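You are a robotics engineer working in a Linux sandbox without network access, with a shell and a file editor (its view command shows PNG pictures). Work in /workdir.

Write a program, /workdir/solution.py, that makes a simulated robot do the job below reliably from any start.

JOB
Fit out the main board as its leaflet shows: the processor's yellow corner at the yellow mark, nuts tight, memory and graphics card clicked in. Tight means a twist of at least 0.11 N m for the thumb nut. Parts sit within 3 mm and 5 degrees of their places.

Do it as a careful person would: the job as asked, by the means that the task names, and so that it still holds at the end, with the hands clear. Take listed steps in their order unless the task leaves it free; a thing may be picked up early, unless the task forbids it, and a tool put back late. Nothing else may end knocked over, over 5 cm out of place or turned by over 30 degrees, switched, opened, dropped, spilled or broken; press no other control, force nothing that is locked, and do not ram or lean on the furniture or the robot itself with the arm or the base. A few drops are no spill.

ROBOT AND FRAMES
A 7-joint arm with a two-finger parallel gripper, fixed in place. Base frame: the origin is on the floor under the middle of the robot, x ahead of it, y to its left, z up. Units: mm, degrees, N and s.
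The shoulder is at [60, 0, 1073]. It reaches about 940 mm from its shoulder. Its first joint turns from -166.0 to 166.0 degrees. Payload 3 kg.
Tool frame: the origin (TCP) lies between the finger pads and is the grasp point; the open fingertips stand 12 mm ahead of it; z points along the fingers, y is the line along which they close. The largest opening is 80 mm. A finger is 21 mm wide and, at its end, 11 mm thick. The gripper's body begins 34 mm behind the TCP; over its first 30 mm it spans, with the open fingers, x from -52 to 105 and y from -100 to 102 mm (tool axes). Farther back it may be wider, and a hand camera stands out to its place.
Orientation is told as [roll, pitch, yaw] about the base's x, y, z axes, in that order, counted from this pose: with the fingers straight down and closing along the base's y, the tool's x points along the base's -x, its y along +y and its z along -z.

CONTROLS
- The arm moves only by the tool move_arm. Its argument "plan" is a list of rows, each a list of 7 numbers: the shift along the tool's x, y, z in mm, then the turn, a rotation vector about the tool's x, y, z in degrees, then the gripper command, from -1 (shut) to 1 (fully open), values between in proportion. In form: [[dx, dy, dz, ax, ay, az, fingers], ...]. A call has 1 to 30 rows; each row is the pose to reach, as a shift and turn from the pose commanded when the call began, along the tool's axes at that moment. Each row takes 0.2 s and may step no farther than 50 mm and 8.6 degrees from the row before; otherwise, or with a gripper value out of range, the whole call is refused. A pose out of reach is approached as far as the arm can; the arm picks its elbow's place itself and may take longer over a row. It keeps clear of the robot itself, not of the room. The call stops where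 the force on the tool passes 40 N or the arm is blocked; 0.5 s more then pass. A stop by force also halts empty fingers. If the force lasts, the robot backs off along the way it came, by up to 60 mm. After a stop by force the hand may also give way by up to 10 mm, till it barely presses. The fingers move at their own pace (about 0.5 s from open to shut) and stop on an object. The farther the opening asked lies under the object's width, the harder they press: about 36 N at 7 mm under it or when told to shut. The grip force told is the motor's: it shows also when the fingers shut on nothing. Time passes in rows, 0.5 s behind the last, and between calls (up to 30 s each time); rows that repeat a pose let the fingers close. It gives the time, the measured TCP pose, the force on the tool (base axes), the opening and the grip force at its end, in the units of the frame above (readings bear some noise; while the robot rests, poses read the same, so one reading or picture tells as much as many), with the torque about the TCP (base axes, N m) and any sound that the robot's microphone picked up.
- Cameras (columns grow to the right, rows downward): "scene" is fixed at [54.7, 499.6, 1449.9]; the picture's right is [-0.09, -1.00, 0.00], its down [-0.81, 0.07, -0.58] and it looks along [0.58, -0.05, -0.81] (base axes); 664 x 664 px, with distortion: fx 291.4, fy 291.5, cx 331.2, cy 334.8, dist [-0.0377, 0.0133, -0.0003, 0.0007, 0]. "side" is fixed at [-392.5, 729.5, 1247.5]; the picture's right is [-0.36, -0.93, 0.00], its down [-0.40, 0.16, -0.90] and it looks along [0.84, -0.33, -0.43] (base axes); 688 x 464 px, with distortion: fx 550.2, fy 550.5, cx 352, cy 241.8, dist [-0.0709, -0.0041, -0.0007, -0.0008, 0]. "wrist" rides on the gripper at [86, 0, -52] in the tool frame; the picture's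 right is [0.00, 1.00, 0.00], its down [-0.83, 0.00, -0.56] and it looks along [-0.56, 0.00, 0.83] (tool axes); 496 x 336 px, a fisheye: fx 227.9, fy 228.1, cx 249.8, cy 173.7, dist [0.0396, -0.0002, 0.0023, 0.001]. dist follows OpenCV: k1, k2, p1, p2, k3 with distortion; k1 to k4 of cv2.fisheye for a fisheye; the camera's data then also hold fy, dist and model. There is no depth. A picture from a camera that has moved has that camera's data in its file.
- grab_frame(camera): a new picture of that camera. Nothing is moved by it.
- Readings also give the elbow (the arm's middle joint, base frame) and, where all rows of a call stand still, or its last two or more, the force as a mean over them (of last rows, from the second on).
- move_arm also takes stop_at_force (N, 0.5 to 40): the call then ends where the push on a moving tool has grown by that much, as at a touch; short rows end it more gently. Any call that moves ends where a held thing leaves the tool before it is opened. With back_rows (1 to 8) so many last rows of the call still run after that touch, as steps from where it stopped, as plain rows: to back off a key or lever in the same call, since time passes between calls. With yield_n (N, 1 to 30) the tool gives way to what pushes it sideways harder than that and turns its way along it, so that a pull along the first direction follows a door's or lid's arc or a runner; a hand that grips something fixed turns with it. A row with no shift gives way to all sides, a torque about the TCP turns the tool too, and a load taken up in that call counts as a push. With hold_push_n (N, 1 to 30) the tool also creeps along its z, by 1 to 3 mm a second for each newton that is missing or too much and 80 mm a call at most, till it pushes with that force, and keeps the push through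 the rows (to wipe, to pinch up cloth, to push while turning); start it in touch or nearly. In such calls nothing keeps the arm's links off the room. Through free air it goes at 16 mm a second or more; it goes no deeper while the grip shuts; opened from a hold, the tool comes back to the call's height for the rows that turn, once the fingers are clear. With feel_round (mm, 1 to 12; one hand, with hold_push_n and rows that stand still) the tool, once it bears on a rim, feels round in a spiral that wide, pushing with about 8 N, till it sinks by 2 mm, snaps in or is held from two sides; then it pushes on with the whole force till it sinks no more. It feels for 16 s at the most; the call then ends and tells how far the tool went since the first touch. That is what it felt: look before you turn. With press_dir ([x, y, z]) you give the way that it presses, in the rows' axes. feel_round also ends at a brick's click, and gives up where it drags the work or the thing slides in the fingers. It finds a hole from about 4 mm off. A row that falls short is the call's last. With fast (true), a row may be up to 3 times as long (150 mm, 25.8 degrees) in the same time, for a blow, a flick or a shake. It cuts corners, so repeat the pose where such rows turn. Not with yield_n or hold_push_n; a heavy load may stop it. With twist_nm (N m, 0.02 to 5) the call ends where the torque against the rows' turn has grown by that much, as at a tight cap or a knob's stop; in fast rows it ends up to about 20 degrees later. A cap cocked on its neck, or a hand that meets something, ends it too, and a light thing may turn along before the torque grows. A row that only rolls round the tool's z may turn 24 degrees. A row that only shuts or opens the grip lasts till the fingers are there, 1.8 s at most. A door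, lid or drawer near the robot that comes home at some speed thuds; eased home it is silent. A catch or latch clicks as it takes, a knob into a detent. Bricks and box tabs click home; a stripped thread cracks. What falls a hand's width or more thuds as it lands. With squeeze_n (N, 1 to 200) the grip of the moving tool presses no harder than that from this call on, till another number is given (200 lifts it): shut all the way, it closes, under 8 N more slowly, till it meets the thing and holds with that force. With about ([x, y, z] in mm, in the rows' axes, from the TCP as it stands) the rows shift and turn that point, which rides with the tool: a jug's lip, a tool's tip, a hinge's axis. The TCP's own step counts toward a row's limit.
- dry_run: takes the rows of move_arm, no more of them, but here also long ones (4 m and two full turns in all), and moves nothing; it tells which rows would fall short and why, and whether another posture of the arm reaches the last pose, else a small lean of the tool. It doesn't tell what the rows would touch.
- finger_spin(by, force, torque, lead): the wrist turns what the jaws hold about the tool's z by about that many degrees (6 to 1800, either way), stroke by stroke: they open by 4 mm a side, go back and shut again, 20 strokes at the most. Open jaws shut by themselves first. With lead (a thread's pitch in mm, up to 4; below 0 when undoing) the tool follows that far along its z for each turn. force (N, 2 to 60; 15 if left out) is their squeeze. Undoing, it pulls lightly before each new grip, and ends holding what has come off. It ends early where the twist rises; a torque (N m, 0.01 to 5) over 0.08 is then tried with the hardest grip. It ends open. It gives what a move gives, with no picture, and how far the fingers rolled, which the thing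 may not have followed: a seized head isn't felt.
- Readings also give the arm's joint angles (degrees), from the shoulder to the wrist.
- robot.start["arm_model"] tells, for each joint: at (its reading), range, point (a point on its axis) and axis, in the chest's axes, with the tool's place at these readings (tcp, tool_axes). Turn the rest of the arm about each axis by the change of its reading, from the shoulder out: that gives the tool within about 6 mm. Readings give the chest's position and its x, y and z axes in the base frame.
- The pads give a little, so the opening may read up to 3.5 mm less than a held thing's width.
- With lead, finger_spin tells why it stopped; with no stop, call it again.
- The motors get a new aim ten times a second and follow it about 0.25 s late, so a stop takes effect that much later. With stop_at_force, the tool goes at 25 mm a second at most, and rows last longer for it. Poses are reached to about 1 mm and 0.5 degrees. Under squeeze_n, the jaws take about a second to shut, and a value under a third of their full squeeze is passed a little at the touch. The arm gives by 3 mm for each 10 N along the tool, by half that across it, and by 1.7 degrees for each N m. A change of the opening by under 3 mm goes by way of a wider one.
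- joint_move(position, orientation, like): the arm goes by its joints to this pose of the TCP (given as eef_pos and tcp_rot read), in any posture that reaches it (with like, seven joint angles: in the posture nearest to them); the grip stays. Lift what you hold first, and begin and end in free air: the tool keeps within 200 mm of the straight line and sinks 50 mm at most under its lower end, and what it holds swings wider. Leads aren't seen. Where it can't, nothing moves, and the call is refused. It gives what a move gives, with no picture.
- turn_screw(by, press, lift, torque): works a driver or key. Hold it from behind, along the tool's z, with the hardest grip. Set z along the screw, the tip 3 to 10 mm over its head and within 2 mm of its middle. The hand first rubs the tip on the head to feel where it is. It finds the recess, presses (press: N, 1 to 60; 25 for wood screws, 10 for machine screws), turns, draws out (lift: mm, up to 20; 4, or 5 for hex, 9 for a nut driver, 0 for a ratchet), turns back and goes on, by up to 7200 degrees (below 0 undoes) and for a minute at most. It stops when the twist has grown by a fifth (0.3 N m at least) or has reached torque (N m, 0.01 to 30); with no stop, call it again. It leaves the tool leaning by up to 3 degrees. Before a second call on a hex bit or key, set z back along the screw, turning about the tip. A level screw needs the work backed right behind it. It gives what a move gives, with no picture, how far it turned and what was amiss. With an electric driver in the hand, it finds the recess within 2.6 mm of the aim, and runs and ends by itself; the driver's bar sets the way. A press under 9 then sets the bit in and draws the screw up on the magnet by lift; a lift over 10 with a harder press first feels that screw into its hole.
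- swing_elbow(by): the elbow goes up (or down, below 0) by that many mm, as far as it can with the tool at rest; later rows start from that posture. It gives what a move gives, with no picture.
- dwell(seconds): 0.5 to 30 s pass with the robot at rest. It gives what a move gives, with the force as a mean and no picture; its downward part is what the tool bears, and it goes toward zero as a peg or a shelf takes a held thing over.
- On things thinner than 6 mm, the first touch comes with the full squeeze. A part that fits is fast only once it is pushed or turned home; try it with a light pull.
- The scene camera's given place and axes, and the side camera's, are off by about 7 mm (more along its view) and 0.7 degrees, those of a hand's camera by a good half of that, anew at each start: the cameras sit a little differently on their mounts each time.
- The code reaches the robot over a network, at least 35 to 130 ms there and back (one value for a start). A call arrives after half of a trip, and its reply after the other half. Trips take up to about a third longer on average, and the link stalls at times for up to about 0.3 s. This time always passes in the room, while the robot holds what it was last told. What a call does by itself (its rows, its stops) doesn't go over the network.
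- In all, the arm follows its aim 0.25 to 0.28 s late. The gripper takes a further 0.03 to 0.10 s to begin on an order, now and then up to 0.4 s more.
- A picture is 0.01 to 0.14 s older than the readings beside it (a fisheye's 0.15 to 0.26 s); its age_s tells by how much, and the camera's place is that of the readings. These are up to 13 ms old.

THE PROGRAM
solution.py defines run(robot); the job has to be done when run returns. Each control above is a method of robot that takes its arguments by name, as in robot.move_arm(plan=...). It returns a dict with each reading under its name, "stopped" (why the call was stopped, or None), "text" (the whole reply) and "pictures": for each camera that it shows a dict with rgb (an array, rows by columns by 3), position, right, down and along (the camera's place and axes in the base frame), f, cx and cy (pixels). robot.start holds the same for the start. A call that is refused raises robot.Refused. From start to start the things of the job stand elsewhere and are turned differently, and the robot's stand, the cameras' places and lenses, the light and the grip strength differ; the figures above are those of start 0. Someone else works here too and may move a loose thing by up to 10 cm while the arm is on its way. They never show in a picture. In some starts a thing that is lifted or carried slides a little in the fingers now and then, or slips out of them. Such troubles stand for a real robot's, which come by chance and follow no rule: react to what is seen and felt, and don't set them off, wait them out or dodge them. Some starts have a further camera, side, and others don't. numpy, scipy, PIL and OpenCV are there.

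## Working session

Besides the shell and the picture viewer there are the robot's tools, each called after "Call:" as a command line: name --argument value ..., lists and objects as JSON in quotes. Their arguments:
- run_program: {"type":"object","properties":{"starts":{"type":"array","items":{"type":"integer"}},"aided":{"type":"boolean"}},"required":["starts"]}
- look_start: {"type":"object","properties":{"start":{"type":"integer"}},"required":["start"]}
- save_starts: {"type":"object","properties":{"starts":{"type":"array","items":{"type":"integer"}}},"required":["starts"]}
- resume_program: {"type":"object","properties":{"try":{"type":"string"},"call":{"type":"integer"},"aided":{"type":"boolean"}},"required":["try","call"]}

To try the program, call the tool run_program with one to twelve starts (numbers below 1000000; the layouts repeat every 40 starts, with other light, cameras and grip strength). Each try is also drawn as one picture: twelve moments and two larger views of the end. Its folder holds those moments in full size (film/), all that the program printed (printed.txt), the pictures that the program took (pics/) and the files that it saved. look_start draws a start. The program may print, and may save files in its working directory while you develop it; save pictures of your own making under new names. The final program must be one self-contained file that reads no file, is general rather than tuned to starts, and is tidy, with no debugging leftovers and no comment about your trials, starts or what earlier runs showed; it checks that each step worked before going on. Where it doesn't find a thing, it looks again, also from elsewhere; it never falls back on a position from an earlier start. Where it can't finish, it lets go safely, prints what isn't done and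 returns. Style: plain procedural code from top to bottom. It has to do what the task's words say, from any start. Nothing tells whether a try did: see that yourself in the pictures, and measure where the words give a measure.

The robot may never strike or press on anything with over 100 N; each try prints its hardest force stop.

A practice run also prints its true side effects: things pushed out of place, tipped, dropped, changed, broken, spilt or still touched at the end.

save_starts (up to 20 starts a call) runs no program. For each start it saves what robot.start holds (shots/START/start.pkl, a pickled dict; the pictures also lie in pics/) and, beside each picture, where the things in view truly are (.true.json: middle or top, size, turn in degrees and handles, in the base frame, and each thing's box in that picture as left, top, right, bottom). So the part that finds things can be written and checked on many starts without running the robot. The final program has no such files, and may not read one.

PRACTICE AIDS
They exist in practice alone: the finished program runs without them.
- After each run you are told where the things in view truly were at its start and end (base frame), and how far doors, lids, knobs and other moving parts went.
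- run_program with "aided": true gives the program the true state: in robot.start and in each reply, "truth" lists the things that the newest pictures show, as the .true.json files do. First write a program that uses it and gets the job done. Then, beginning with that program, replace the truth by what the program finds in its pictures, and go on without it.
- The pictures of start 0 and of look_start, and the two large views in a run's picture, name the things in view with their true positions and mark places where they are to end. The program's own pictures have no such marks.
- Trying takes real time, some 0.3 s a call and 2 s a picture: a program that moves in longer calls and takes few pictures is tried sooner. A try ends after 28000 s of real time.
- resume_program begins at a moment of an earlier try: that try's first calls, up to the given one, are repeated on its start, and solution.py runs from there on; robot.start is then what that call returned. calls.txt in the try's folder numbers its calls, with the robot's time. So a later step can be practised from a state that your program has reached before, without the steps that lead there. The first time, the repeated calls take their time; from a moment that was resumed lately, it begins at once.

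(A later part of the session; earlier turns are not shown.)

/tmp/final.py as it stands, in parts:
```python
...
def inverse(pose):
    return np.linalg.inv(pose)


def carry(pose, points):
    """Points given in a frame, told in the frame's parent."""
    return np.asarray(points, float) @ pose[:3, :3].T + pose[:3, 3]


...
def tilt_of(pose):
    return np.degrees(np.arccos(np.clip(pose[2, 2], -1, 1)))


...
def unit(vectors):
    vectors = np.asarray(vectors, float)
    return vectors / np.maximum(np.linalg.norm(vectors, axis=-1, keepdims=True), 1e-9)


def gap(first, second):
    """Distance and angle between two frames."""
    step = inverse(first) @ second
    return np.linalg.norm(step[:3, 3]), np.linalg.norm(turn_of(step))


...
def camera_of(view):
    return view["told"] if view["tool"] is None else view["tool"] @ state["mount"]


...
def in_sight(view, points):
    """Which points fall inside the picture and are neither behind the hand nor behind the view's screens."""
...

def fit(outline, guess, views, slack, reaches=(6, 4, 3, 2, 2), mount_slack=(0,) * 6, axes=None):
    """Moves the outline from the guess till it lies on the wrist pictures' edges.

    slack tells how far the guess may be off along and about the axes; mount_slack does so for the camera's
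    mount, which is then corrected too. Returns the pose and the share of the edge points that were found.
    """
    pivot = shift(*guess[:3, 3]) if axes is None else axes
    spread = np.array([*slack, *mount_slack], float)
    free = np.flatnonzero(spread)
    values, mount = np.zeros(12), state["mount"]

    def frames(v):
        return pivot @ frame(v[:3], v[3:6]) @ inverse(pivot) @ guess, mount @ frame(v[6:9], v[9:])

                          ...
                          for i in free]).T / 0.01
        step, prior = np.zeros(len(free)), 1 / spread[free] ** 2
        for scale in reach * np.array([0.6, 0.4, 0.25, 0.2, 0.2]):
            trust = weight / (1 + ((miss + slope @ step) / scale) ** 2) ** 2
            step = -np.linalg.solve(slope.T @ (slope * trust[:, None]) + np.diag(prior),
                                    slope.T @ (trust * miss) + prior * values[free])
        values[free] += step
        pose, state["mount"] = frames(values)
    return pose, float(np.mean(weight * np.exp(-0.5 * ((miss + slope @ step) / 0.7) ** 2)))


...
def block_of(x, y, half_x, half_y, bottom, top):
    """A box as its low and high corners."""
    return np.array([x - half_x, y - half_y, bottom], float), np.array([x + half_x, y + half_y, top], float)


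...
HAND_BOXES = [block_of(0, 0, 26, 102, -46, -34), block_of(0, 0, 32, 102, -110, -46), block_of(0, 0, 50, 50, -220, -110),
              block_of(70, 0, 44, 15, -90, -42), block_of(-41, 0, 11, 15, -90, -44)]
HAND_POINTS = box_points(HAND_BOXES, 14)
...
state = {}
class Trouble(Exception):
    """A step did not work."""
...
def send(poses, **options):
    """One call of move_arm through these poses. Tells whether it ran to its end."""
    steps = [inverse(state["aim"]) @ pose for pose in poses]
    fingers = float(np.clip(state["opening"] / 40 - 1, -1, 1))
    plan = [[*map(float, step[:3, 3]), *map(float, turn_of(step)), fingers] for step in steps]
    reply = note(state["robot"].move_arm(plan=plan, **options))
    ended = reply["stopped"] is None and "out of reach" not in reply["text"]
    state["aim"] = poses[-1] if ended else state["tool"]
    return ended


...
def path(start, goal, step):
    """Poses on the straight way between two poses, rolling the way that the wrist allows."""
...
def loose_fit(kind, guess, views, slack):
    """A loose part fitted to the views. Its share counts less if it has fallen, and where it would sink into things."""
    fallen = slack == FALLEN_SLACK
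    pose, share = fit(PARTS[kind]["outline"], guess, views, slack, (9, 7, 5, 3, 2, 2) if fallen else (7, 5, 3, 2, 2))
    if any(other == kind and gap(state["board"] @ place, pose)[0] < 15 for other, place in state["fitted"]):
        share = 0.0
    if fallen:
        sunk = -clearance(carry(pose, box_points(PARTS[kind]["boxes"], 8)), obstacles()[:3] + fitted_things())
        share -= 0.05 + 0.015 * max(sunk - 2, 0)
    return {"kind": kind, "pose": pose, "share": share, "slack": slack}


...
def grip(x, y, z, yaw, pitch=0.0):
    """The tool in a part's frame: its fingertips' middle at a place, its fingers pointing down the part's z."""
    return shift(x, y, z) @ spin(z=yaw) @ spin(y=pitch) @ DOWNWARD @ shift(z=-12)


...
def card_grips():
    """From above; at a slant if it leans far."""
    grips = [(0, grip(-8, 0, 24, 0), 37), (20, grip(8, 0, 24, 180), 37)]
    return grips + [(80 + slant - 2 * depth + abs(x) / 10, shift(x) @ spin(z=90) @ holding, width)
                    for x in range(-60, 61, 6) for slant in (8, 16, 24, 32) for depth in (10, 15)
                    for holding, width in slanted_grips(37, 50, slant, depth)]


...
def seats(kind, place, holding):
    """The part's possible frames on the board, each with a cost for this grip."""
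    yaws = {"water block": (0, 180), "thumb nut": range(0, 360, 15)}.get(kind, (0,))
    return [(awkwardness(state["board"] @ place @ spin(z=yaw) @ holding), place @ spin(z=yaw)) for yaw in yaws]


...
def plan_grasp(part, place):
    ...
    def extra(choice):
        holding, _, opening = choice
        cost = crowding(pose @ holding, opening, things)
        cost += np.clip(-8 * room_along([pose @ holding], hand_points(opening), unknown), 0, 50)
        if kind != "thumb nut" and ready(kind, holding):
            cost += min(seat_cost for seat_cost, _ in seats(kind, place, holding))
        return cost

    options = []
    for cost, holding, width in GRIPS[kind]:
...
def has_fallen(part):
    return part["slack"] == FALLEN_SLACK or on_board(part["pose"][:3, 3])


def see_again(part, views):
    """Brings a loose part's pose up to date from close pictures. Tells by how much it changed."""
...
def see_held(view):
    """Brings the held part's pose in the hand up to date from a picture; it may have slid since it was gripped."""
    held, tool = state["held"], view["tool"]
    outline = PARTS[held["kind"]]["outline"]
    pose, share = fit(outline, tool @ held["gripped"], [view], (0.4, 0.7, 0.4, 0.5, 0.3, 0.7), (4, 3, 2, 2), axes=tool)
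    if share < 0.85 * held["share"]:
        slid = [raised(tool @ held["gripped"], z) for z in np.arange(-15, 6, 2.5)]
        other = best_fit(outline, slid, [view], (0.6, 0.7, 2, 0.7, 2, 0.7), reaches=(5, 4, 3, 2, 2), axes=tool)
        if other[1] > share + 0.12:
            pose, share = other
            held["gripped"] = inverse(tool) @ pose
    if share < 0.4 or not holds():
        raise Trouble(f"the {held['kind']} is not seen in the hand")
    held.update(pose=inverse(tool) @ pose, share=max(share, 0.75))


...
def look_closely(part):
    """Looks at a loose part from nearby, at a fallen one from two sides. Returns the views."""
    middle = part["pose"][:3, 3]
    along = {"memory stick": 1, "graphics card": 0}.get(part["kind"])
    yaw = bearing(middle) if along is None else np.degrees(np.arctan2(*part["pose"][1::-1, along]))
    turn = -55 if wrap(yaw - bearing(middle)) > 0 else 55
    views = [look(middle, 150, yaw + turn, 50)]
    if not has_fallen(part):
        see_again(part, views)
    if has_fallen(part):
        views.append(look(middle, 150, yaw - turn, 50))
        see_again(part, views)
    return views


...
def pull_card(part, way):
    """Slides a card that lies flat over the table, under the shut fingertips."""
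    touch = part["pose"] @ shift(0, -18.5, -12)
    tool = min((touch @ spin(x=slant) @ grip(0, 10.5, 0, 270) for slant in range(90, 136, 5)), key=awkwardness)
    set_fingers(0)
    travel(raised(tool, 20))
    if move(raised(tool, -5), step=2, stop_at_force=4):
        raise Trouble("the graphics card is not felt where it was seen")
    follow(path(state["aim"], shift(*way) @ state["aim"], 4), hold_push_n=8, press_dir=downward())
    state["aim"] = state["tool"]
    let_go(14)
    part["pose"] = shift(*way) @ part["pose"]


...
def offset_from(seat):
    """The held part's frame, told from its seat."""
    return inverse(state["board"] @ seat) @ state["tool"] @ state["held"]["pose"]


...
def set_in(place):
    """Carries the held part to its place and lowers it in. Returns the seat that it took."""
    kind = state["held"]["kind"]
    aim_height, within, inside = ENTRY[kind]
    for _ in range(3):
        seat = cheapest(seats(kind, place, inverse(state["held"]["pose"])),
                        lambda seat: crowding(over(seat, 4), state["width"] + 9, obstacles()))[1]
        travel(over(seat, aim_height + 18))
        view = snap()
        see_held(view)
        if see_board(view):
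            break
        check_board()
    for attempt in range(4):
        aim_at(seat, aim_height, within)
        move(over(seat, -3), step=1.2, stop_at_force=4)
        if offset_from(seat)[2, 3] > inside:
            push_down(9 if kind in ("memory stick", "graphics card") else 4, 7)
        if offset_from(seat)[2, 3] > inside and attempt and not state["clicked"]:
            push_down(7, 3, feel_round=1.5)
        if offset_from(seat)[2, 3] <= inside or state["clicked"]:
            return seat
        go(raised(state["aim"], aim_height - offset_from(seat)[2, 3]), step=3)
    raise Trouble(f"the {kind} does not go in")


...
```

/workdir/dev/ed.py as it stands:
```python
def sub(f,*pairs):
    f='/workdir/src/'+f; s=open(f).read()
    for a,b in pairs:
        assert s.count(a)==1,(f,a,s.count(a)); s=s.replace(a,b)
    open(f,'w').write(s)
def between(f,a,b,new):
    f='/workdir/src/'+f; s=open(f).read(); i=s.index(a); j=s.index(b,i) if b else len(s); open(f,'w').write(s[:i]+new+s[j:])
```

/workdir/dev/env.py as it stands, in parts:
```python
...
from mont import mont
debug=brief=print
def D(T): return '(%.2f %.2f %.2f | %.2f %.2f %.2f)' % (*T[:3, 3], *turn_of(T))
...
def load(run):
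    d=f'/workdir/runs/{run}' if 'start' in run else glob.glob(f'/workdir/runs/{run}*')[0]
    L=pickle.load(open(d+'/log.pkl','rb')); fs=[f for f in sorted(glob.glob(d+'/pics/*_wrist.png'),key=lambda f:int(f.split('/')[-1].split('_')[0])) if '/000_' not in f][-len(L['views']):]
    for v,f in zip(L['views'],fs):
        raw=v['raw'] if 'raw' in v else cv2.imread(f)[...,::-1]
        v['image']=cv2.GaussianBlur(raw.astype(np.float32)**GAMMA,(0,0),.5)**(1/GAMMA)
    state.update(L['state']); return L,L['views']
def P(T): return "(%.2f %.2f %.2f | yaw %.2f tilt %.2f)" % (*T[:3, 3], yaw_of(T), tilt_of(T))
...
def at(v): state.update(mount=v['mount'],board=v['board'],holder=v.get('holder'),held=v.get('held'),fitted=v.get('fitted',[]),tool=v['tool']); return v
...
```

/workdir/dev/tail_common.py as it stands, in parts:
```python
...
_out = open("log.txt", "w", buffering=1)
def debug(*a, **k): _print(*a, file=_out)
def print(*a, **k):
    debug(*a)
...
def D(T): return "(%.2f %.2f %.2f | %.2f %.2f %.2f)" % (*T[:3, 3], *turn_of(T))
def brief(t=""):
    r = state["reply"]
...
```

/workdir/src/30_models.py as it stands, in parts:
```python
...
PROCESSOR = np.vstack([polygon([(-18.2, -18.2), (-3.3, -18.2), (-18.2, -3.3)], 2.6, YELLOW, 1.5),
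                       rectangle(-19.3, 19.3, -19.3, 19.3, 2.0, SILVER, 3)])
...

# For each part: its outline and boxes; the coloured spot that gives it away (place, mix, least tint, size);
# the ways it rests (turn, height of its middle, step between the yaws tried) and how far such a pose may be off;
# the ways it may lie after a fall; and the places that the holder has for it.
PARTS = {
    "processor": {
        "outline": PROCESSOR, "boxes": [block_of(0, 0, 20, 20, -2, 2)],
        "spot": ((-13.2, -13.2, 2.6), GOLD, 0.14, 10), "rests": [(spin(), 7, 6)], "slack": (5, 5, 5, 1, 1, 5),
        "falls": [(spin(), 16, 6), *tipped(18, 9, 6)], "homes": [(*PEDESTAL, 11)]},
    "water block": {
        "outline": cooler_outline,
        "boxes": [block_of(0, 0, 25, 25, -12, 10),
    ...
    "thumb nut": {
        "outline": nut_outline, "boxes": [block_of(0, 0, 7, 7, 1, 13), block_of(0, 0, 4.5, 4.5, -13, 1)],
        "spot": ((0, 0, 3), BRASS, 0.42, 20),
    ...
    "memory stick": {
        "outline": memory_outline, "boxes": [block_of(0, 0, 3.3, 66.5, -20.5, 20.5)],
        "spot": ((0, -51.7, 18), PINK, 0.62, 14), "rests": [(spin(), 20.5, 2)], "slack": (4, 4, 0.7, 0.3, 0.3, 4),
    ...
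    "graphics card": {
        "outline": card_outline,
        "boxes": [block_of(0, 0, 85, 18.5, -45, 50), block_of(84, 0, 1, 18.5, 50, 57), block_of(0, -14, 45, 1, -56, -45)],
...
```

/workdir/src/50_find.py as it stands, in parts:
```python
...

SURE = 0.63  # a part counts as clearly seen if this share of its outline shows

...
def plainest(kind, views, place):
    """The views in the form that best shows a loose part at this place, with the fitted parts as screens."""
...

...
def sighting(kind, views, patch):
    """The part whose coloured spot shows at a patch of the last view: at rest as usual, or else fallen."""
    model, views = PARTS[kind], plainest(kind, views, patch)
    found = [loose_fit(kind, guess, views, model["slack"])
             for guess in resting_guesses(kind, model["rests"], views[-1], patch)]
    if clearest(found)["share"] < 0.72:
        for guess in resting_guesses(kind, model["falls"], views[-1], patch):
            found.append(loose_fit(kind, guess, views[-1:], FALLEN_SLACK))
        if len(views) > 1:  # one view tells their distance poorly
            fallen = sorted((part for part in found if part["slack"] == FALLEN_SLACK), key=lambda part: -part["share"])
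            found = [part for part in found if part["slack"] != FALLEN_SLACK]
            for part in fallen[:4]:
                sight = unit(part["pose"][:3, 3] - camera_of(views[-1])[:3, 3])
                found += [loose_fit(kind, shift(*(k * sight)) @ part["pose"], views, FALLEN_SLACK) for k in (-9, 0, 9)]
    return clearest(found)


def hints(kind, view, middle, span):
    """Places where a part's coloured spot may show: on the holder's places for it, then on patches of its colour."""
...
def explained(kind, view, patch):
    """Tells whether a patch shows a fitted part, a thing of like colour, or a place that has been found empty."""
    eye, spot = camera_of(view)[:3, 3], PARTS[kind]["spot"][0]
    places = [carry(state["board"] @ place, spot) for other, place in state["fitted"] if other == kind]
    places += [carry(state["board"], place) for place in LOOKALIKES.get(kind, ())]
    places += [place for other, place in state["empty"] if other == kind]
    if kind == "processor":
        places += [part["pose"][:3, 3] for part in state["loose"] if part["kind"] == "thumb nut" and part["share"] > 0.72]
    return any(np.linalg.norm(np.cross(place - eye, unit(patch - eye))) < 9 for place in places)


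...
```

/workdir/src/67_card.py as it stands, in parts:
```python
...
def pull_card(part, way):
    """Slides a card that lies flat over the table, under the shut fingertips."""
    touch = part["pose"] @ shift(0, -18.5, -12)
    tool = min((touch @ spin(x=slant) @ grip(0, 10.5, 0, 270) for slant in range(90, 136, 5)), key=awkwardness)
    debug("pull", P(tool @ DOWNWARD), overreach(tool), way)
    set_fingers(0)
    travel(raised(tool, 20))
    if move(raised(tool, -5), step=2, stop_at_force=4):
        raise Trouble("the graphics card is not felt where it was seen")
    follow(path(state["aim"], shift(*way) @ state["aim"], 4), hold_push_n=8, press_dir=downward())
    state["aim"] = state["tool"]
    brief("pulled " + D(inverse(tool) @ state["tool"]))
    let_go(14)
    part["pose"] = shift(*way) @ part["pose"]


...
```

```bash
cd /workdir && python3 - <<'E'
import sys; sys.path.insert(0,'dev')
from ed import sub
sub('35_room.py',('block_of(70, 0, 44, 15, -90, -42), block_of(-41, 0, 11, 15, -90, -44)]',
 'block_of(70, 0, 44, 15, -90, -42), block_of(-41, 0, 11, 15, -90, -44), block_of(-39, 0, 7, 65, -95, -55)]'))
sub('40_motion.py',('''    state["aim"] = poses[-1] if ended else state["tool"]
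    return ended
''','''    resting = len(poses) > 1 and np.allclose(poses[-1], poses[-2])
    adrift = "hold_push_n" in options or (resting and gap(poses[-1], state["tool"])[0] > 3.5)  # a push shifts the aim
    debug("   adrift", D(inverse(state["tool"]) @ poses[-1]), options) if adrift and ended else None
    state["aim"] = poses[-1] if ended and not adrift else state["tool"]
    return ended
'''.replace('''    debug("   adrift", D(inverse(state["tool"]) @ poses[-1]), options) if adrift and ended else None
''','''    debug("   adrift", D(inverse(state["tool"]) @ poses[-1]), options, only=adrift and ended)
''')))
sub('67_card.py',('''    state["aim"] = state["tool"]
    brief("pulled''','''    brief("pulled'''))
sub('60_handle.py',
 ('grips = [(0, grip(-8, 0, 24, 0), 37), (20, grip(8, 0, 24, 180), 37)]','grips = [(0, grip(-8, 0, 18, 0), 37), (20, grip(8, 0, 18, 180), 37)]'),
 ('for z in np.arange(-15, 6, 2.5)]','for z in np.arange(-25, 6, 2.5)]'),
 ('''            cost += min(seat_cost for seat_cost, _ in seats(kind, place, holding))
''','''            cost += min(seat_cost for seat_cost, _ in seats(kind, place, holding))
        elif kind != "thumb nut" and tilt_of(pose) < 4:
            cost += 200
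'''),
 ('''    if not has_fallen(part):
        see_again(part, views)
''','''    if not has_fallen(part) and see_again(part, views)[0] > 12:
        raise Trouble(f"the {part['kind']} has been moved")
'''))
sub('70_fit.py',('''        if offset_from(seat)[2, 3] <= inside or state["clicked"]:
            return seat
''','''        on_socket = kind == "processor" and attempt and offset_from(seat)[2, 3] < 3  # the fingertips may bear on it
        if offset_from(seat)[2, 3] <= inside or on_socket or state["clicked"]:
            return seat
'''))
E
sed -i 's/^def debug(\*a, \*\*k): _print(\*a, file=_out)/def debug(*a, only=True, **k):\n    if only: _print(*a, file=_out)/' dev/tail_common.py
grep -n "def debug" -A1 dev/tail_common.py; sed -i 's/^debug=brief=print/brief=print\ndef debug(*a,only=True): only and print(*a)/' dev/env.py; cat dev/t_card.py; cat dev/t_flat.py; python3 dev/strip.py /tmp/final.py
```

```text
8:def debug(*a, only=True, **k):
9-    if only: _print(*a, file=_out)

STEPS = STEPS[:2] + STEPS[6:]
_survey = survey
def survey(needed=("processor", "water block", "graphics card"), first=()): _survey(needed, first)
def persist(action, *arguments):
    for attempt in range(4):
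        try:
            if attempt: recover()
            return action(*arguments)
        except Trouble as trouble:
            debug("TROUBLE", trouble); brief(); last = trouble; state["robot"].grab_frame(camera="scene")
    raise last
_begin = begin
def begin(robot):
    _begin(robot)
    if abs(robot.start["eef_pos"][0] - 363) < 3: STEPS[:] = [STEPS[0], STEPS[-1]]
_follow = follow
def follow(poses, **options):
    if len(poses) == 43:
        for k in range(0, 43, 9):
            ok = _follow(poses[k:k + 9] + poses[k:k + 9][-1:], **options); brief("tip %d" % k); snap(); state["robot"].grab_frame(camera="side")
            if not ok: break
        return ok
    return _follow(poses, **options)

STEPS = STEPS[6:]
_survey = survey
def survey(needed=("memory stick", "graphics card"), first=()): _survey(needed, first)
def trial(robot):
    robot = Counted(robot); begin(robot); home = state["tool"]
    debug("cwd", os.getcwd())
    calibrate(); survey()
    persist(take, *STEPS[0])
    k = int(abs(robot.start["eef_pos"][0] * 10)) % 3
    spot = [state["holder"] @ shift(10, -50, 23), state["holder"] @ shift(60, -40, 23) @ spin(z=50), state["board"] @ shift(-20, -10, 50) @ spin(z=20)][k]
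    spot = min([spot, spot @ spin(z=180)], key=lambda s: awkwardness(s @ inverse(state["held"]["pose"])))
    debug("DROP", k)
    travel(spot @ spin(y=12) @ inverse(state["held"]["pose"]))
    set_fingers(80)
    go(raised(state["aim"], 60), step=10, rest=3)
    state["opening"] = 0; set_fingers(0)
    recover()
    for kind, place in STEPS:
        debug("=====", kind)
        persist(install, kind, place)
    persist(return_holder)
    travel(home)
unused top: []
lines 1827 longest 129 over 120: 22
```

```bash
cd /workdir && python3 - <<'E'
import sys; sys.path.insert(0,'dev')
from ed import sub
sub('60_handle.py',('''    if not has_fallen(part) and see_again(part, views)[0] > 12:
        raise Trouble(f"the {part['kind']} has been moved")
''','''    known = part["share"] > CLEAR
    if not has_fallen(part) and see_again(part, views)[0] > 12 and known:
        raise Trouble(f"the {part['kind']} has been moved")
'''))
sub('50_find.py',('SURE = 0.63  # a part counts as clearly seen if this share of its outline shows','SURE, CLEAR = 0.63, 0.72  # a part counts as found, and as known beyond doubt, if so much of its outline shows'),
 ('["share"] < 0.72:','["share"] < CLEAR:'),('part["share"] > 0.72]','part["share"] > CLEAR]'))
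E
cat > /tmp/a.py <<'E'
exec(open('/workdir/dev/env.py').read())
L,V=load('029_start37')
def count(kind,v,pose):
    o=PARTS[kind]['outline']; eye=carry(inverse(pose),camera_of(v)[:3,3]); rows=o(eye) if callable(o) else o
    rows=rows[(unit(eye-rows[:,:3])*rows[:,9:12]).sum(1)>.12]
    return int(in_sight(v,carry(pose,rows[:,:3])).sum()),len(rows)
n=0
for v in V[81:130]:
    if 'survey' not in v['tag']: continue
    at(v); state['held']=None; state['loose']=[]; state['empty']=[]
    mid=carry(camera_of(v),(0,0,230)); mid[2]=769
    for patch in list(hints('graphics card',v,mid,270))[:4]:
        s=sighting('graphics card',[v],patch)
        if s['share']>.47: print(v['n'],P(s['pose']),round(s['share'],2),count('graphics card',plainest('graphics card',[v],patch)[0],s['pose']))
    n+=1
    if n>16: break
for r in ('029_start23','029_start28'):
  L,V=load(r)
  for v in V[:12]:
    if 'survey' not in v['tag']: continue
    at(v); state['holder']=L['views'][12]['holder']; state['held']=None; state['loose']=[]; state['empty']=[]
    mid=carry(state['holder'],(0,0,20))
    for kind in PARTS:
      for patch in list(hints(kind,v,mid,270))[:2]:
        s=sighting(kind,[v],patch)
        if s['share']>.47: print(r,v['n'],kind,round(s['share'],2),count(kind,v,s['pose']))
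E
time python3 /tmp/a.py
```

```text
81 (554.07 355.25 823.23 | yaw 84.06 tilt 0.53) 0.61 (45, 81)
85 (674.08 462.15 823.57 | yaw 43.94 tilt 25.08) 0.55 (15, 65)
87 (-113.87 781.34 798.07 | yaw -131.80 tilt 24.24) 0.65 (16, 32)
95 (664.19 452.72 824.26 | yaw 43.95 tilt 25.03) 0.64 (13, 65)
95 (742.05 554.66 804.78 | yaw 139.87 tilt 22.88) 0.55 (47, 66)
103 (649.85 444.39 831.57 | yaw 44.82 tilt 4.78) 0.79 (13, 65)
103 (741.59 558.08 803.36 | yaw 136.08 tilt 24.52) 0.59 (22, 32)
103 (633.04 400.69 824.31 | yaw 173.50 tilt 25.77) 0.52 (26, 106)
029_start23 5 processor 0.85 (79, 79)
029_start23 5 water block 0.91 (212, 212)
029_start23 5 thumb nut 0.87 (34, 34)
029_start23 5 thumb nut 0.87 (36, 36)
029_start23 5 memory stick 0.85 (97, 97)
029_start23 5 memory stick 0.74 (97, 97)
029_start23 5 graphics card 0.88 (157, 175)
029_start23 6 processor 0.81 (69, 79)
029_start23 6 water block 0.82 (208, 208)
029_start23 6 water block 0.82 (208, 208)
029_start23 6 thumb nut 0.8 (38, 38)
029_start23 6 thumb nut 0.8 (36, 36)
029_start23 6 memory stick 0.76 (97, 97)
029_start23 6 memory stick 0.71 (78, 97)
029_start23 6 graphics card 0.88 (151, 175)
029_start28 5 processor 0.81 (79, 79)
029_start28 5 thumb nut 0.81 (36, 36)
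029_start28 5 thumb nut 0.79 (32, 32)
029_start28 5 memory stick 0.83 (97, 97)
029_start28 5 memory stick 0.83 (97, 97)
029_start28 5 graphics card 0.9 (156, 175)
029_start28 6 processor 0.81 (72, 79)
029_start28 6 water block 0.82 (209, 209)
029_start28 6 thumb nut 0.76 (36, 36)
029_start28 6 thumb nut 0.88 (38, 38)
029_start28 6 memory stick 0.74 (97, 97)
029_start28 6 memory stick 0.69 (84, 97)
029_start28 6 graphics card 0.88 (147, 175)
real	5m29.275s
user	5m13.029s
sys	0m1.759s
```

```bash
cd /workdir && python3 - <<'E'
import sys; sys.path.insert(0,'dev')
from ed import sub
sub('20_vision.py',
 ('def fit(outline, guess, views, slack, reaches=(6, 4, 3, 2, 2), mount_slack=(0,) * 6, axes=None):','def fit(outline, guess, views, slack, reaches=(6, 4, 3, 2, 2), mount_slack=(0,) * 6, axes=None, least=0):'),
 ('''    mount, which is then corrected too. Returns the pose and the share of the edge points that were found.
''','''    mount, which is then corrected too. Returns the pose and the share of the edge points in sight (counted as
    no fewer than least) that were found.
'''),
 ('float(np.mean(weight * np.exp(-0.5 * ((miss + slope @ step) / 0.7) ** 2)))','float(weight @ np.exp(-0.5 * ((miss + slope @ step) / 0.7) ** 2)) / max(len(weight), least)'))
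sub('50_find.py',('''    pose, share = fit(PARTS[kind]["outline"], guess, views, slack, (9, 7, 5, 3, 2, 2) if fallen else (7, 5, 3, 2, 2))
''','''    reaches = (9, 7, 5, 3, 2, 2) if fallen else (7, 5, 3, 2, 2)
    pose, share = fit(PARTS[kind]["outline"], guess, views, slack, reaches, least=PARTS[kind]["points"])
'''))
sub('30_models.py',
 ('"outline": PROCESSOR,','"outline": PROCESSOR, "points": 35,'),
 ('"outline": cooler_outline,','"outline": cooler_outline, "points": 80,'),
 ('"outline": nut_outline, "boxes"','"outline": nut_outline, "points": 16,\n        "boxes"'),
 ('"outline": memory_outline,','"outline": memory_outline, "points": 45,'),
 ('"outline": card_outline,','"outline": card_outline, "points": 80,'),
 ('''# For each part: its outline and boxes; the coloured spot that gives it away (place, mix, least tint, size);
# the ways it rests (turn, height of its middle, step between the yaws tried) and how far such a pose may be off;
# the ways it may lie after a fall; and the places that the holder has for it.
''','''# For each part: its outline, how many of its points must be in sight, and its boxes; the coloured spot that gives it
# away (place, mix, least tint, size); the ways it rests (turn, height of its middle, step between the yaws tried) and
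# how far such a pose may be off; the ways it may lie after a fall; and the places that the holder has for it.
'''))
E
python3 dev/strip.py /tmp/final.py; ./build.sh dev/tail_common.py
```

```text
unused top: []
lines 1831 longest 129 over 120: 22
```

Call:
run_program --starts '[37,4,41,78,72,55,56,82,52,61,44,67]'

```text
start 37: the program ran to its end; ended at 1355 s after 340 calls; force stops 0; side effects: none; picture: runs/030_start37/film.png
truly, at the start (base frame, mm): main board middle [617.0, 308.0, 765.0], turned 172.0 degrees; processor middle [354.0, 435.0, 760.0], turned -44.0 degrees; water block middle [464.0, 517.0, 765.0], turned -83.0 degrees; thumb nut middle [215.0, 552.0, 762.0], turned -45.0 degrees; thumb nut middle [219.0, 466.0, 753.0], turned 69.0 degrees; thumb nut middle [341.0, 505.0, 762.0], turned 132.0 degrees; thumb nut middle [249.0, 437.0, 753.0], turned 159.0 degrees; memory stick middle [319.0, 628.0, 769.0], turned -44.0 degrees; memory stick middle [355.0, 593.0, 769.0], turned -44.0 degrees; graphics card middle [474.0, 649.0, 805.0], turned -44.0 degrees; keycap middle [662.0, 92.0, 746.0], turned -50.0 degrees
truly, at the end (base frame, mm): main board middle [615.0, 308.0, 765.0], turned 173.0 degrees; processor middle [618.0, 331.0, 773.0], turned 173.0 degrees; water block middle [618.0, 332.0, 787.0], turned 172.0 degrees; thumb nut middle [652.0, 288.0, 794.0], turned -96.0 degrees; thumb nut middle [585.0, 375.0, 794.0], turned 76.0 degrees; thumb nut middle [662.0, 365.0, 794.0], turned 80.0 degrees; thumb nut middle [575.0, 298.0, 794.0], turned 100.0 degrees; memory stick middle [551.0, 340.0, 790.0], turned 173.0 degrees; memory stick middle [687.0, 323.0, 790.0], turned 173.0 degrees; graphics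 card middle [595.0, 229.0, 826.0], turned 173.0 degrees; keycap middle [662.0, 92.0, 746.0], turned -50.0 degrees
END real 1140 cpu 39 {'grab_frame': (74, 103), 'move_arm': (248, 364), 'finger_spin': (18, 609)} fitted 9

start 4: the program ran to its end; ended at 4308 s after 952 calls; force stops 0; side effects: none; picture: runs/030_start4/film.png
truly, at the start (base frame, mm): main board middle [629.0, 423.0, 765.0], turned 6.0 degrees; processor middle [341.0, 491.0, 760.0], turned -48.0 degrees; water block middle [453.0, 588.0, 766.0], turned 143.0 degrees; thumb nut middle [172.0, 535.0, 753.0], turned 28.0 degrees; thumb nut middle [220.0, 616.0, 762.0], turned -131.0 degrees; thumb nut middle [329.0, 571.0, 762.0], turned 178.0 degrees; thumb nut middle [264.0, 464.0, 753.0], turned -165.0 degrees; memory stick middle [321.0, 685.0, 769.0], turned -48.0 degrees; memory stick middle [354.0, 648.0, 769.0], turned -48.0 degrees; graphics card middle [477.0, 695.0, 805.0], turned -48.0 degrees; parts holder middle [390.0, 615.0, 759.0], turned -48.0 degrees
truly, at the end (base frame, mm): main board middle [626.0, 422.0, 765.0], turned 6.0 degrees; processor middle [628.0, 398.0, 773.0], turned 6.0 degrees; water block middle [628.0, 398.0, 787.0], turned -174.0 degrees; thumb nut middle [671.0, 363.0, 794.0], turned -6.0 degrees; thumb nut middle [585.0, 433.0, 794.0], turned -161.0 degrees; thumb nut middle [663.0, 441.0, 794.0], turned 105.0 degrees; thumb nut middle [593.0, 355.0, 794.0], turned 120.0 degrees; memory stick middle [304.0, 686.0, 770.0], turned 177.0 degrees; memory stick middle [560.0, 391.0, 790.0], turned 6.0 degrees; graphics card middle [477.0, 695.0, 805.0], turned -48.0 degrees; parts holder middle [390.0, 616.0, 759.0],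 turned -48.0 degrees
Stopped: no memory stick was found. Not fitted: memory stick, graphics card.
END real 4534 cpu 1906 {'grab_frame': (380, 403), 'move_arm': (553, 1115), 'finger_spin': (19, 625)} fitted 7

start 41: the program ran to its end; ended at 5767 s after 1561 calls; force stops 0; side effects: none; picture: runs/030_start41/film.png
truly, at the start (base frame, mm): main board middle [525.0, 299.0, 765.0], turned -58.0 degrees; processor middle [306.0, 414.0, 760.0], turned -46.0 degrees; water block middle [383.0, 448.0, 762.0], turned 44.0 degrees; thumb nut middle [55.0, 562.0, 753.0], turned 110.0 degrees; thumb nut middle [92.0, 538.0, 753.0], turned -68.0 degrees; thumb nut middle [238.0, 374.0, 753.0], turned -33.0 degrees; thumb nut middle [212.0, 401.0, 753.0], turned 25.0 degrees; memory stick middle [281.0, 607.0, 769.0], turned -46.0 degrees; memory stick middle [315.0, 572.0, 769.0], turned -46.0 degrees; graphics card middle [362.0, 563.0, 789.0], turned 47.0 degrees; keycap middle [630.0, 131.0, 746.0], turned -39.0 degrees; keycap middle [591.0, 92.0, 746.0], turned -50.0 degrees; keycap middle [669.0, 170.0, 746.0], turned -50.0 degrees; keycap middle [708.0, 209.0, 746.0], turned -39.0 degrees; keycap middle [667.0, 94.0, 746.0], turned -45.0 degrees; keycap middle [628.0, 55.0, 746.0], turned -42.0 degrees
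truly, at the end (base frame, mm): main board middle [524.0, 298.0, 765.0], turned -58.0 degrees; processor middle [504.0, 285.0, 773.0], turned -58.0 degrees; water block middle [504.0, 285.0, 787.0], turned -58.0 degrees; thumb nut middle [558.0, 273.0, 794.0], turned -42.0 degrees; thumb nut middle [492.0, 232.0, 794.0], turned 177.0 degrees; thumb nut middle [450.0, 298.0, 794.0], turned -163.0 degrees; thumb nut middle [359.0, 424.0, 757.0], turned 10.0 degrees; memory stick middle [281.0, 607.0, 769.0], turned -46.0 degrees; memory stick middle [314.0, 572.0, 769.0], turned -46.0 degrees; graphics card middle [371.0, 554.0, 790.0], turned 50.0 degrees; keycap middle [630.0, 131.0, 746.0], turned -39.0 degrees; keycap middle [591.0, 92.0, 746.0], turned -50.0 degrees; keycap middle [669.0, 170.0, 746.0], turned -50.0 degrees; keycap middle [708.0, 209.0, 746.0], turned -39.0 degrees; keycap middle [667.0, 94.0, 746.0], turned -45.0 degrees; keycap middle [628.0, 55.0, 746.0], turned -42.0 degrees
Stopped: the thumb nut could not be stood upright. Not fitted: thumb nut, memory stick, memory stick, graphics card.
END real 7202 cpu 3572 {'grab_frame': (284, 303), 'move_arm': (1262, 2328), 'finger_spin': (15, 443)} fitted 5

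start 78: the program ran to its end; ended at 9777 s after 1237 calls; force stops 0; side effects: none; picture: runs/030_start78/film.png
truly, at the start (base frame, mm): main board middle [457.0, 367.0, 765.0], turned -127.0 degrees; processor middle [248.0, 506.0, 760.0], turned -48.0 degrees; water block middle [369.0, 617.0, 764.0], turned -107.0 degrees; thumb nut middle [93.0, 661.0, 753.0], turned 164.0 degrees; thumb nut middle [159.0, 593.0, 762.0], turned -48.0 degrees; thumb nut middle [124.0, 562.0, 748.0], turned -47.0 degrees; thumb nut middle [207.0, 539.0, 762.0], turned -48.0 degrees; memory stick middle [228.0, 701.0, 769.0], turned -48.0 degrees; memory stick middle [261.0, 664.0, 769.0], turned -48.0 degrees; graphics card middle [483.0, 762.0, 758.0], turned -56.0 degrees; parts holder middle [297.0, 631.0, 759.0], turned -48.0 degrees; keycap middle [591.0, 163.0, 746.0], turned -50.0 degrees; keycap middle [630.0, 202.0, 746.0], turned -39.0 degrees; keycap middle [669.0, 240.0, 746.0], turned -50.0 degrees
truly, at the end (base frame, mm): main board middle [455.0, 367.0, 765.0], turned -127.0 degrees; processor middle [435.0, 381.0, 773.0], turned -127.0 degrees; water block middle [435.0, 382.0, 787.0], turned -127.0 degrees; thumb nut middle [490.0, 389.0, 794.0], turned 3.0 degrees; thumb nut middle [428.0, 436.0, 794.0], turned -118.0 degrees; thumb nut middle [381.0, 374.0, 794.0], turned 77.0 degrees; thumb nut middle [443.0, 327.0, 794.0], turned -84.0 degrees; memory stick middle [394.0, 326.0, 790.0], turned -127.0 degrees; memory stick middle [477.0, 437.0, 790.0], turned -127.0 degrees; graphics card middle [450.0, 753.0, 764.0], turned -49.0 degrees; parts holder middle [294.0, 634.0, 759.0], turned -49.0 degrees; keycap middle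 [591.0, 163.0, 746.0], turned -50.0 degrees; keycap middle [630.0, 202.0, 746.0], turned -39.0 degrees; keycap middle [669.0, 240.0, 746.0], turned -50.0 degrees
Stopped: no graphics card was found. Not fitted: graphics card.
END real 11062 cpu 6740 {'grab_frame': (431, 455), 'move_arm': (786, 2638), 'finger_spin': (20, 635)} fitted 8

start 72: the program ran to its end; ended at 1267 s after 332 calls; force stops 0; side effects: none; picture: runs/030_start72/film.png
truly, at the start (base frame, mm): main board middle [523.0, 359.0, 765.0], turned 75.0 degrees; processor middle [337.0, 501.0, 760.0], turned -44.0 degrees; water block middle [409.0, 597.0, 767.0], turned -44.0 degrees; thumb nut middle [239.0, 594.0, 762.0], turned -130.0 degrees; thumb nut middle [120.0, 637.0, 753.0], turned 9.0 degrees; thumb nut middle [289.0, 569.0, 762.0], turned -46.0 degrees; thumb nut middle [233.0, 502.0, 753.0], turned -106.0 degrees; memory stick middle [303.0, 694.0, 769.0], turned -44.0 degrees; memory stick middle [338.0, 659.0, 769.0], turned -44.0 degrees; graphics card middle [458.0, 714.0, 805.0], turned -44.0 degrees
truly, at the end (base frame, mm): main board middle [521.0, 358.0, 765.0], turned 75.0 degrees; processor middle [544.0, 352.0, 773.0], turned 75.0 degrees; water block middle [544.0, 352.0, 787.0], turned -105.0 degrees; thumb nut middle [516.0, 400.0, 794.0], turned -153.0 degrees; thumb nut middle [496.0, 324.0, 794.0], turned -85.0 degrees; thumb nut middle [592.0, 380.0, 794.0], turned -85.0 degrees; thumb nut middle [572.0, 304.0, 794.0], turned -146.0 degrees; memory stick middle [562.0, 419.0, 790.0], turned 75.0 degrees; memory stick middle [526.0, 286.0, 790.0], turned 75.0 degrees; graphics card middle [446.0, 389.0, 826.0], turned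 75.0 degrees
END real 1066 cpu 35 {'grab_frame': (73, 96), 'move_arm': (239, 311), 'finger_spin': (20, 600)} fitted 9

start 55: the program ran to its end; ended at 1654 s after 513 calls; force stops 0; side effects: none; picture: runs/030_start55/film.png
truly, at the start (base frame, mm): main board middle [703.0, 359.0, 765.0], turned -78.0 degrees; processor middle [471.0, 459.0, 760.0], turned -44.0 degrees; water block middle [543.0, 556.0, 767.0], turned -44.0 degrees; thumb nut middle [408.0, 543.0, 762.0], turned -124.0 degrees; thumb nut middle [321.0, 498.0, 753.0], turned -174.0 degrees; thumb nut middle [410.0, 493.0, 762.0], turned 84.0 degrees; thumb nut middle [378.0, 447.0, 753.0], turned 13.0 degrees; memory stick middle [437.0, 652.0, 769.0], turned -44.0 degrees; memory stick middle [472.0, 617.0, 769.0], turned -44.0 degrees; graphics card middle [592.0, 672.0, 805.0], turned -44.0 degrees; keycap middle [768.0, 127.0, 746.0], turned -50.0 degrees; keycap middle [805.0, 91.0, 746.0], turned -42.0 degrees; keycap middle [807.0, 166.0, 746.0], turned -39.0 degrees; keycap middle [844.0, 129.0, 746.0], turned -45.0 degrees; keycap middle [846.0, 205.0, 746.0], turned -50.0 degrees
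truly, at the end (base frame, mm): main board middle [685.0, 339.0, 765.0], turned -82.0 degrees; processor middle [661.0, 336.0, 773.0], turned -82.0 degrees; water block middle [661.0, 336.0, 787.0], turned -82.0 degrees; thumb nut middle [628.0, 292.0, 794.0], turned -145.0 degrees; thumb nut middle [694.0, 380.0, 794.0], turned -106.0 degrees; thumb nut middle [705.0, 303.0, 794.0], turned -76.0 degrees; thumb nut middle [617.0, 369.0, 794.0], turned 13.0 degrees; memory stick middle [670.0, 268.0, 790.0], turned -82.0 degrees; memory stick middle [651.0, 405.0, 790.0], turned -82.0 degrees; graphics card middle [766.0, 340.0, 826.0], turned -82.0 degrees; keycap middle [768.0, 127.0, 746.0], turned -50.0 degrees; keycap middle [805.0, 91.0, 746.0], turned -42.0 degrees; keycap middle [807.0, 166.0, 746.0], turned -39.0 degrees; keycap middle [844.0, 129.0, 746.0], turned -45.0 degrees; keycap middle [846.0, 205.0, 746.0], turned -50.0 degrees
END real 1392 cpu 71 {'grab_frame': (102, 124), 'move_arm': (393, 475), 'finger_spin': (18, 670)} fitted 9

start 56: the program ran to its end; ended at 1763 s after 525 calls; force stops 0; side effects: none; picture: runs/030_start56/film.png
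truly, at the start (base frame, mm): main board middle [717.0, 459.0, 765.0], turned -119.0 degrees; processor middle [444.0, 517.0, 760.0], turned -43.0 degrees; water block middle [550.0, 619.0, 766.0], turned 137.0 degrees; thumb nut middle [307.0, 772.0, 753.0], turned 125.0 degrees; thumb nut middle [325.0, 580.0, 762.0], turned 37.0 degrees; thumb nut middle [416.0, 586.0, 762.0], turned -134.0 degrees; thumb nut middle [368.0, 511.0, 748.0], turned 138.0 degrees; memory stick middle [405.0, 709.0, 769.0], turned -43.0 degrees; memory stick middle [442.0, 676.0, 769.0], turned -43.0 degrees; graphics card middle [560.0, 734.0, 805.0], turned -43.0 degrees; keycap middle [697.0, 198.0, 746.0], turned -50.0 degrees; keycap middle [734.0, 161.0, 746.0], turned -42.0 degrees
truly, at the end (base frame, mm): main board middle [664.0, 402.0, 765.0], turned -120.0 degrees; processor middle [643.0, 414.0, 773.0], turned -120.0 degrees; water block middle [643.0, 415.0, 787.0], turned 60.0 degrees; thumb nut middle [657.0, 361.0, 794.0], turned 83.0 degrees; thumb nut middle [629.0, 468.0, 794.0], turned -3.0 degrees; thumb nut middle [590.0, 400.0, 794.0], turned 162.0 degrees; thumb nut middle [696.0, 429.0, 794.0], turned -38.0 degrees; memory stick middle [608.0, 355.0, 790.0], turned -120.0 degrees; memory stick middle [678.0, 474.0, 790.0], turned -120.0 degrees; graphics card middle [728.0, 353.0, 826.0], turned -120.0 degrees; keycap middle [697.0, 198.0, 746.0], turned -50.0 degrees; keycap middle [734.0, 161.0, 746.0], turned -42.0 degrees
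END real 1436 cpu 77 {'grab_frame': (100, 121), 'move_arm': (406, 508), 'finger_spin': (19, 673)} fitted 9

start 82: the program ran to its end; ended at 1728 s after 511 calls; force stops 0; side effects: none; picture: runs/030_start82/film.png
truly, at the start (base frame, mm): main board middle [664.0, 430.0, 765.0], turned 144.0 degrees; processor middle [449.0, 531.0, 760.0], turned -46.0 degrees; water block middle [525.0, 624.0, 767.0], turned -46.0 degrees; thumb nut middle [379.0, 639.0, 762.0], turned 49.0 degrees; thumb nut middle [264.0, 662.0, 753.0], turned 49.0 degrees; thumb nut middle [427.0, 615.0, 762.0], turned -71.0 degrees; thumb nut middle [362.0, 509.0, 753.0], turned -120.0 degrees; memory stick middle [423.0, 725.0, 769.0], turned -46.0 degrees; memory stick middle [457.0, 688.0, 769.0], turned -46.0 degrees; graphics card middle [579.0, 739.0, 805.0], turned -46.0 degrees
truly, at the end (base frame, mm): main board middle [640.0, 414.0, 765.0], turned 150.0 degrees; processor middle [652.0, 435.0, 773.0], turned 150.0 degrees; water block middle [652.0, 434.0, 787.0], turned -30.0 degrees; thumb nut middle [599.0, 420.0, 794.0], turned 25.0 degrees; thumb nut middle [638.0, 488.0, 794.0], turned -10.0 degrees; thumb nut middle [706.0, 449.0, 794.0], turned -128.0 degrees; thumb nut middle [666.0, 381.0, 794.0], turned -115.0 degrees; memory stick middle [593.0, 469.0, 790.0], turned 150.0 degrees; memory stick middle [712.0, 400.0, 790.0], turned 150.0 degrees; graphics card middle [591.0, 349.0, 826.0], turned 150.0 degrees
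END real 1410 cpu 53 {'grab_frame': (99, 127), 'move_arm': (390, 474), 'finger_spin': (22, 715)} fitted 9

start 52: the program ran to its end; ended at 1600 s after 462 calls; force stops 0; side effects: none; picture: runs/030_start52/film.png
truly, at the start (base frame, mm): main board middle [678.0, 387.0, 765.0], turned -48.0 degrees; processor middle [441.0, 455.0, 760.0], turned -45.0 degrees; water block middle [499.0, 549.0, 767.0], turned 121.0 degrees; thumb nut middle [225.0, 601.0, 753.0], turned -19.0 degrees; thumb nut middle [281.0, 624.0, 753.0], turned 43.0 degrees; thumb nut middle [345.0, 673.0, 753.0], turned 171.0 degrees; thumb nut middle [415.0, 520.0, 762.0], turned -160.0 degrees; memory stick middle [410.0, 648.0, 769.0], turned -45.0 degrees; memory stick middle [445.0, 613.0, 769.0], turned -45.0 degrees; graphics card middle [565.0, 666.0, 805.0], turned -45.0 degrees; parts holder middle [483.0, 582.0, 759.0], turned -45.0 degrees
truly, at the end (base frame, mm): main board middle [662.0, 371.0, 765.0], turned -51.0 degrees; processor middle [643.0, 356.0, 773.0], turned -51.0 degrees; water block middle [643.0, 357.0, 787.0], turned 129.0 degrees; thumb nut middle [649.0, 411.0, 794.0], turned -78.0 degrees; thumb nut middle [698.0, 350.0, 794.0], turned -102.0 degrees; thumb nut middle [637.0, 301.0, 794.0], turned 60.0 degrees; thumb nut middle [588.0, 361.0, 794.0], turned 111.0 degrees; memory stick middle [687.0, 302.0, 790.0], turned -51.0 degrees; memory stick middle [599.0, 409.0, 790.0], turned -51.0 degrees; graphics card middle [731.0, 413.0, 826.0], turned -51.0 degrees; parts holder middle [481.0, 584.0, 759.0], turned -45.0 degrees
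END real 1343 cpu 65 {'grab_frame': (95, 118), 'move_arm': (347, 436), 'finger_spin': (20, 677)} fitted 9

start 61: the program ran to its end; ended at 1376 s after 396 calls; force stops 0; side effects: none; picture: runs/030_start61/film.png
truly, at the start (base frame, mm): main board middle [612.0, 391.0, 765.0], turned -49.0 degrees; processor middle [405.0, 490.0, 760.0], turned -45.0 degrees; water block middle [496.0, 545.0, 764.0], turned 124.0 degrees; thumb nut middle [305.0, 600.0, 762.0], turned -116.0 degrees; thumb nut middle [180.0, 637.0, 753.0], turned -164.0 degrees; thumb nut middle [337.0, 547.0, 762.0], turned -45.0 degrees; thumb nut middle [314.0, 512.0, 753.0], turned -155.0 degrees; memory stick middle [374.0, 684.0, 769.0], turned -45.0 degrees; memory stick middle [410.0, 648.0, 769.0], turned -45.0 degrees; graphics card middle [530.0, 701.0, 805.0], turned -45.0 degrees
truly, at the end (base frame, mm): main board middle [611.0, 390.0, 765.0], turned -49.0 degrees; processor middle [593.0, 375.0, 773.0], turned -49.0 degrees; water block middle [592.0, 375.0, 787.0], turned 131.0 degrees; thumb nut middle [647.0, 370.0, 794.0], turned 132.0 degrees; thumb nut middle [597.0, 430.0, 794.0], turned 95.0 degrees; thumb nut middle [537.0, 379.0, 794.0], turned -162.0 degrees; thumb nut middle [588.0, 320.0, 794.0], turned 142.0 degrees; memory stick middle [637.0, 322.0, 790.0], turned -49.0 degrees; memory stick middle [547.0, 427.0, 790.0], turned -50.0 degrees; graphics card middle [679.0, 434.0, 826.0], turned -49.0 degrees
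END real 1171 cpu 55 {'grab_frame': (90, 122), 'move_arm': (286, 426), 'finger_spin': (20, 525)} fitted 9

start 44: the program ran to its end; ended at 1448 s after 397 calls; force stops 0; side effects: none; picture: runs/030_start44/film.png
truly, at the start (base frame, mm): main board middle [629.0, 423.0, 765.0], turned 6.0 degrees; processor middle [341.0, 491.0, 760.0], turned -48.0 degrees; water block middle [453.0, 588.0, 766.0], turned 143.0 degrees; thumb nut middle [172.0, 535.0, 753.0], turned 28.0 degrees; thumb nut middle [220.0, 616.0, 762.0], turned -131.0 degrees; thumb nut middle [329.0, 571.0, 762.0], turned 178.0 degrees; thumb nut middle [264.0, 464.0, 753.0], turned -165.0 degrees; memory stick middle [321.0, 685.0, 769.0], turned -48.0 degrees; memory stick middle [354.0, 648.0, 769.0], turned -48.0 degrees; graphics card middle [477.0, 695.0, 805.0], turned -48.0 degrees; keycap middle [662.0, 163.0, 746.0], turned -50.0 degrees; keycap middle [699.0, 126.0, 746.0], turned -42.0 degrees; keycap middle [701.0, 202.0, 746.0], turned -39.0 degrees; keycap middle [738.0, 165.0, 746.0], turned -45.0 degrees; keycap middle [740.0, 240.0, 746.0], turned -50.0 degrees
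truly, at the end (base frame, mm): main board middle [628.0, 423.0, 765.0], turned 6.0 degrees; processor middle [631.0, 399.0, 773.0], turned 6.0 degrees; water block middle [631.0, 399.0, 787.0], turned -174.0 degrees; thumb nut middle [666.0, 442.0, 794.0], turned -90.0 degrees; thumb nut middle [674.0, 364.0, 794.0], turned -163.0 degrees; thumb nut middle [588.0, 434.0, 794.0], turned 158.0 degrees; thumb nut middle [596.0, 356.0, 794.0], turned 121.0 degrees; memory stick middle [700.0, 406.0, 790.0], turned 6.0 degrees; memory stick middle [562.0, 392.0, 790.0], turned 6.0 degrees; graphics card middle [631.0, 504.0, 826.0], turned 6.0 degrees; keycap middle [662.0, 163.0, 746.0], turned -50.0 degrees; keycap middle [699.0, 126.0, 746.0], turned -42.0 degrees; keycap middle [701.0, 202.0, 746.0], turned -39.0 degrees; keycap middle [738.0, 165.0, 746.0], turned -45.0 degrees; keycap middle [740.0, 240.0, 746.0], turned -50.0 degrees
END real 1245 cpu 46 {'grab_frame': (79, 99), 'move_arm': (298, 394), 'finger_spin': (20, 659)} fitted 9

start 67: the program ran to its end; ended at 1375 s after 352 calls; force stops 0; side effects: none; picture: runs/030_start67/film.png
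truly, at the start (base frame, mm): main board middle [541.0, 309.0, 765.0], turned -69.0 degrees; processor middle [334.0, 419.0, 760.0], turned -45.0 degrees; water block middle [406.0, 553.0, 766.0], turned 134.0 degrees; thumb nut middle [170.0, 561.0, 753.0], turned 74.0 degrees; thumb nut middle [119.0, 544.0, 753.0], turned 171.0 degrees; thumb nut middle [191.0, 454.0, 753.0], turned 131.0 degrees; thumb nut middle [245.0, 435.0, 753.0], turned -154.0 degrees; memory stick middle [304.0, 613.0, 769.0], turned -45.0 degrees; memory stick middle [339.0, 577.0, 769.0], turned -45.0 degrees; graphics card middle [459.0, 631.0, 805.0], turned -45.0 degrees
truly, at the end (base frame, mm): main board middle [537.0, 309.0, 765.0], turned -69.0 degrees; processor middle [515.0, 300.0, 773.0], turned -69.0 degrees; water block middle [515.0, 300.0, 787.0], turned 111.0 degrees; thumb nut middle [493.0, 249.0, 794.0], turned -28.0 degrees; thumb nut middle [566.0, 278.0, 794.0], turned 26.0 degrees; thumb nut middle [464.0, 322.0, 794.0], turned 18.0 degrees; thumb nut middle [537.0, 351.0, 794.0], turned -179.0 degrees; memory stick middle [540.0, 236.0, 790.0], turned -69.0 degrees; memory stick middle [490.0, 364.0, 790.0], turned -68.0 degrees; graphics card middle [616.0, 328.0, 826.0], turned -69.0 degrees
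END real 1267 cpu 65 {'grab_frame': (84, 107), 'move_arm': (248, 338), 'finger_spin': (20, 693)} fitted 9
```

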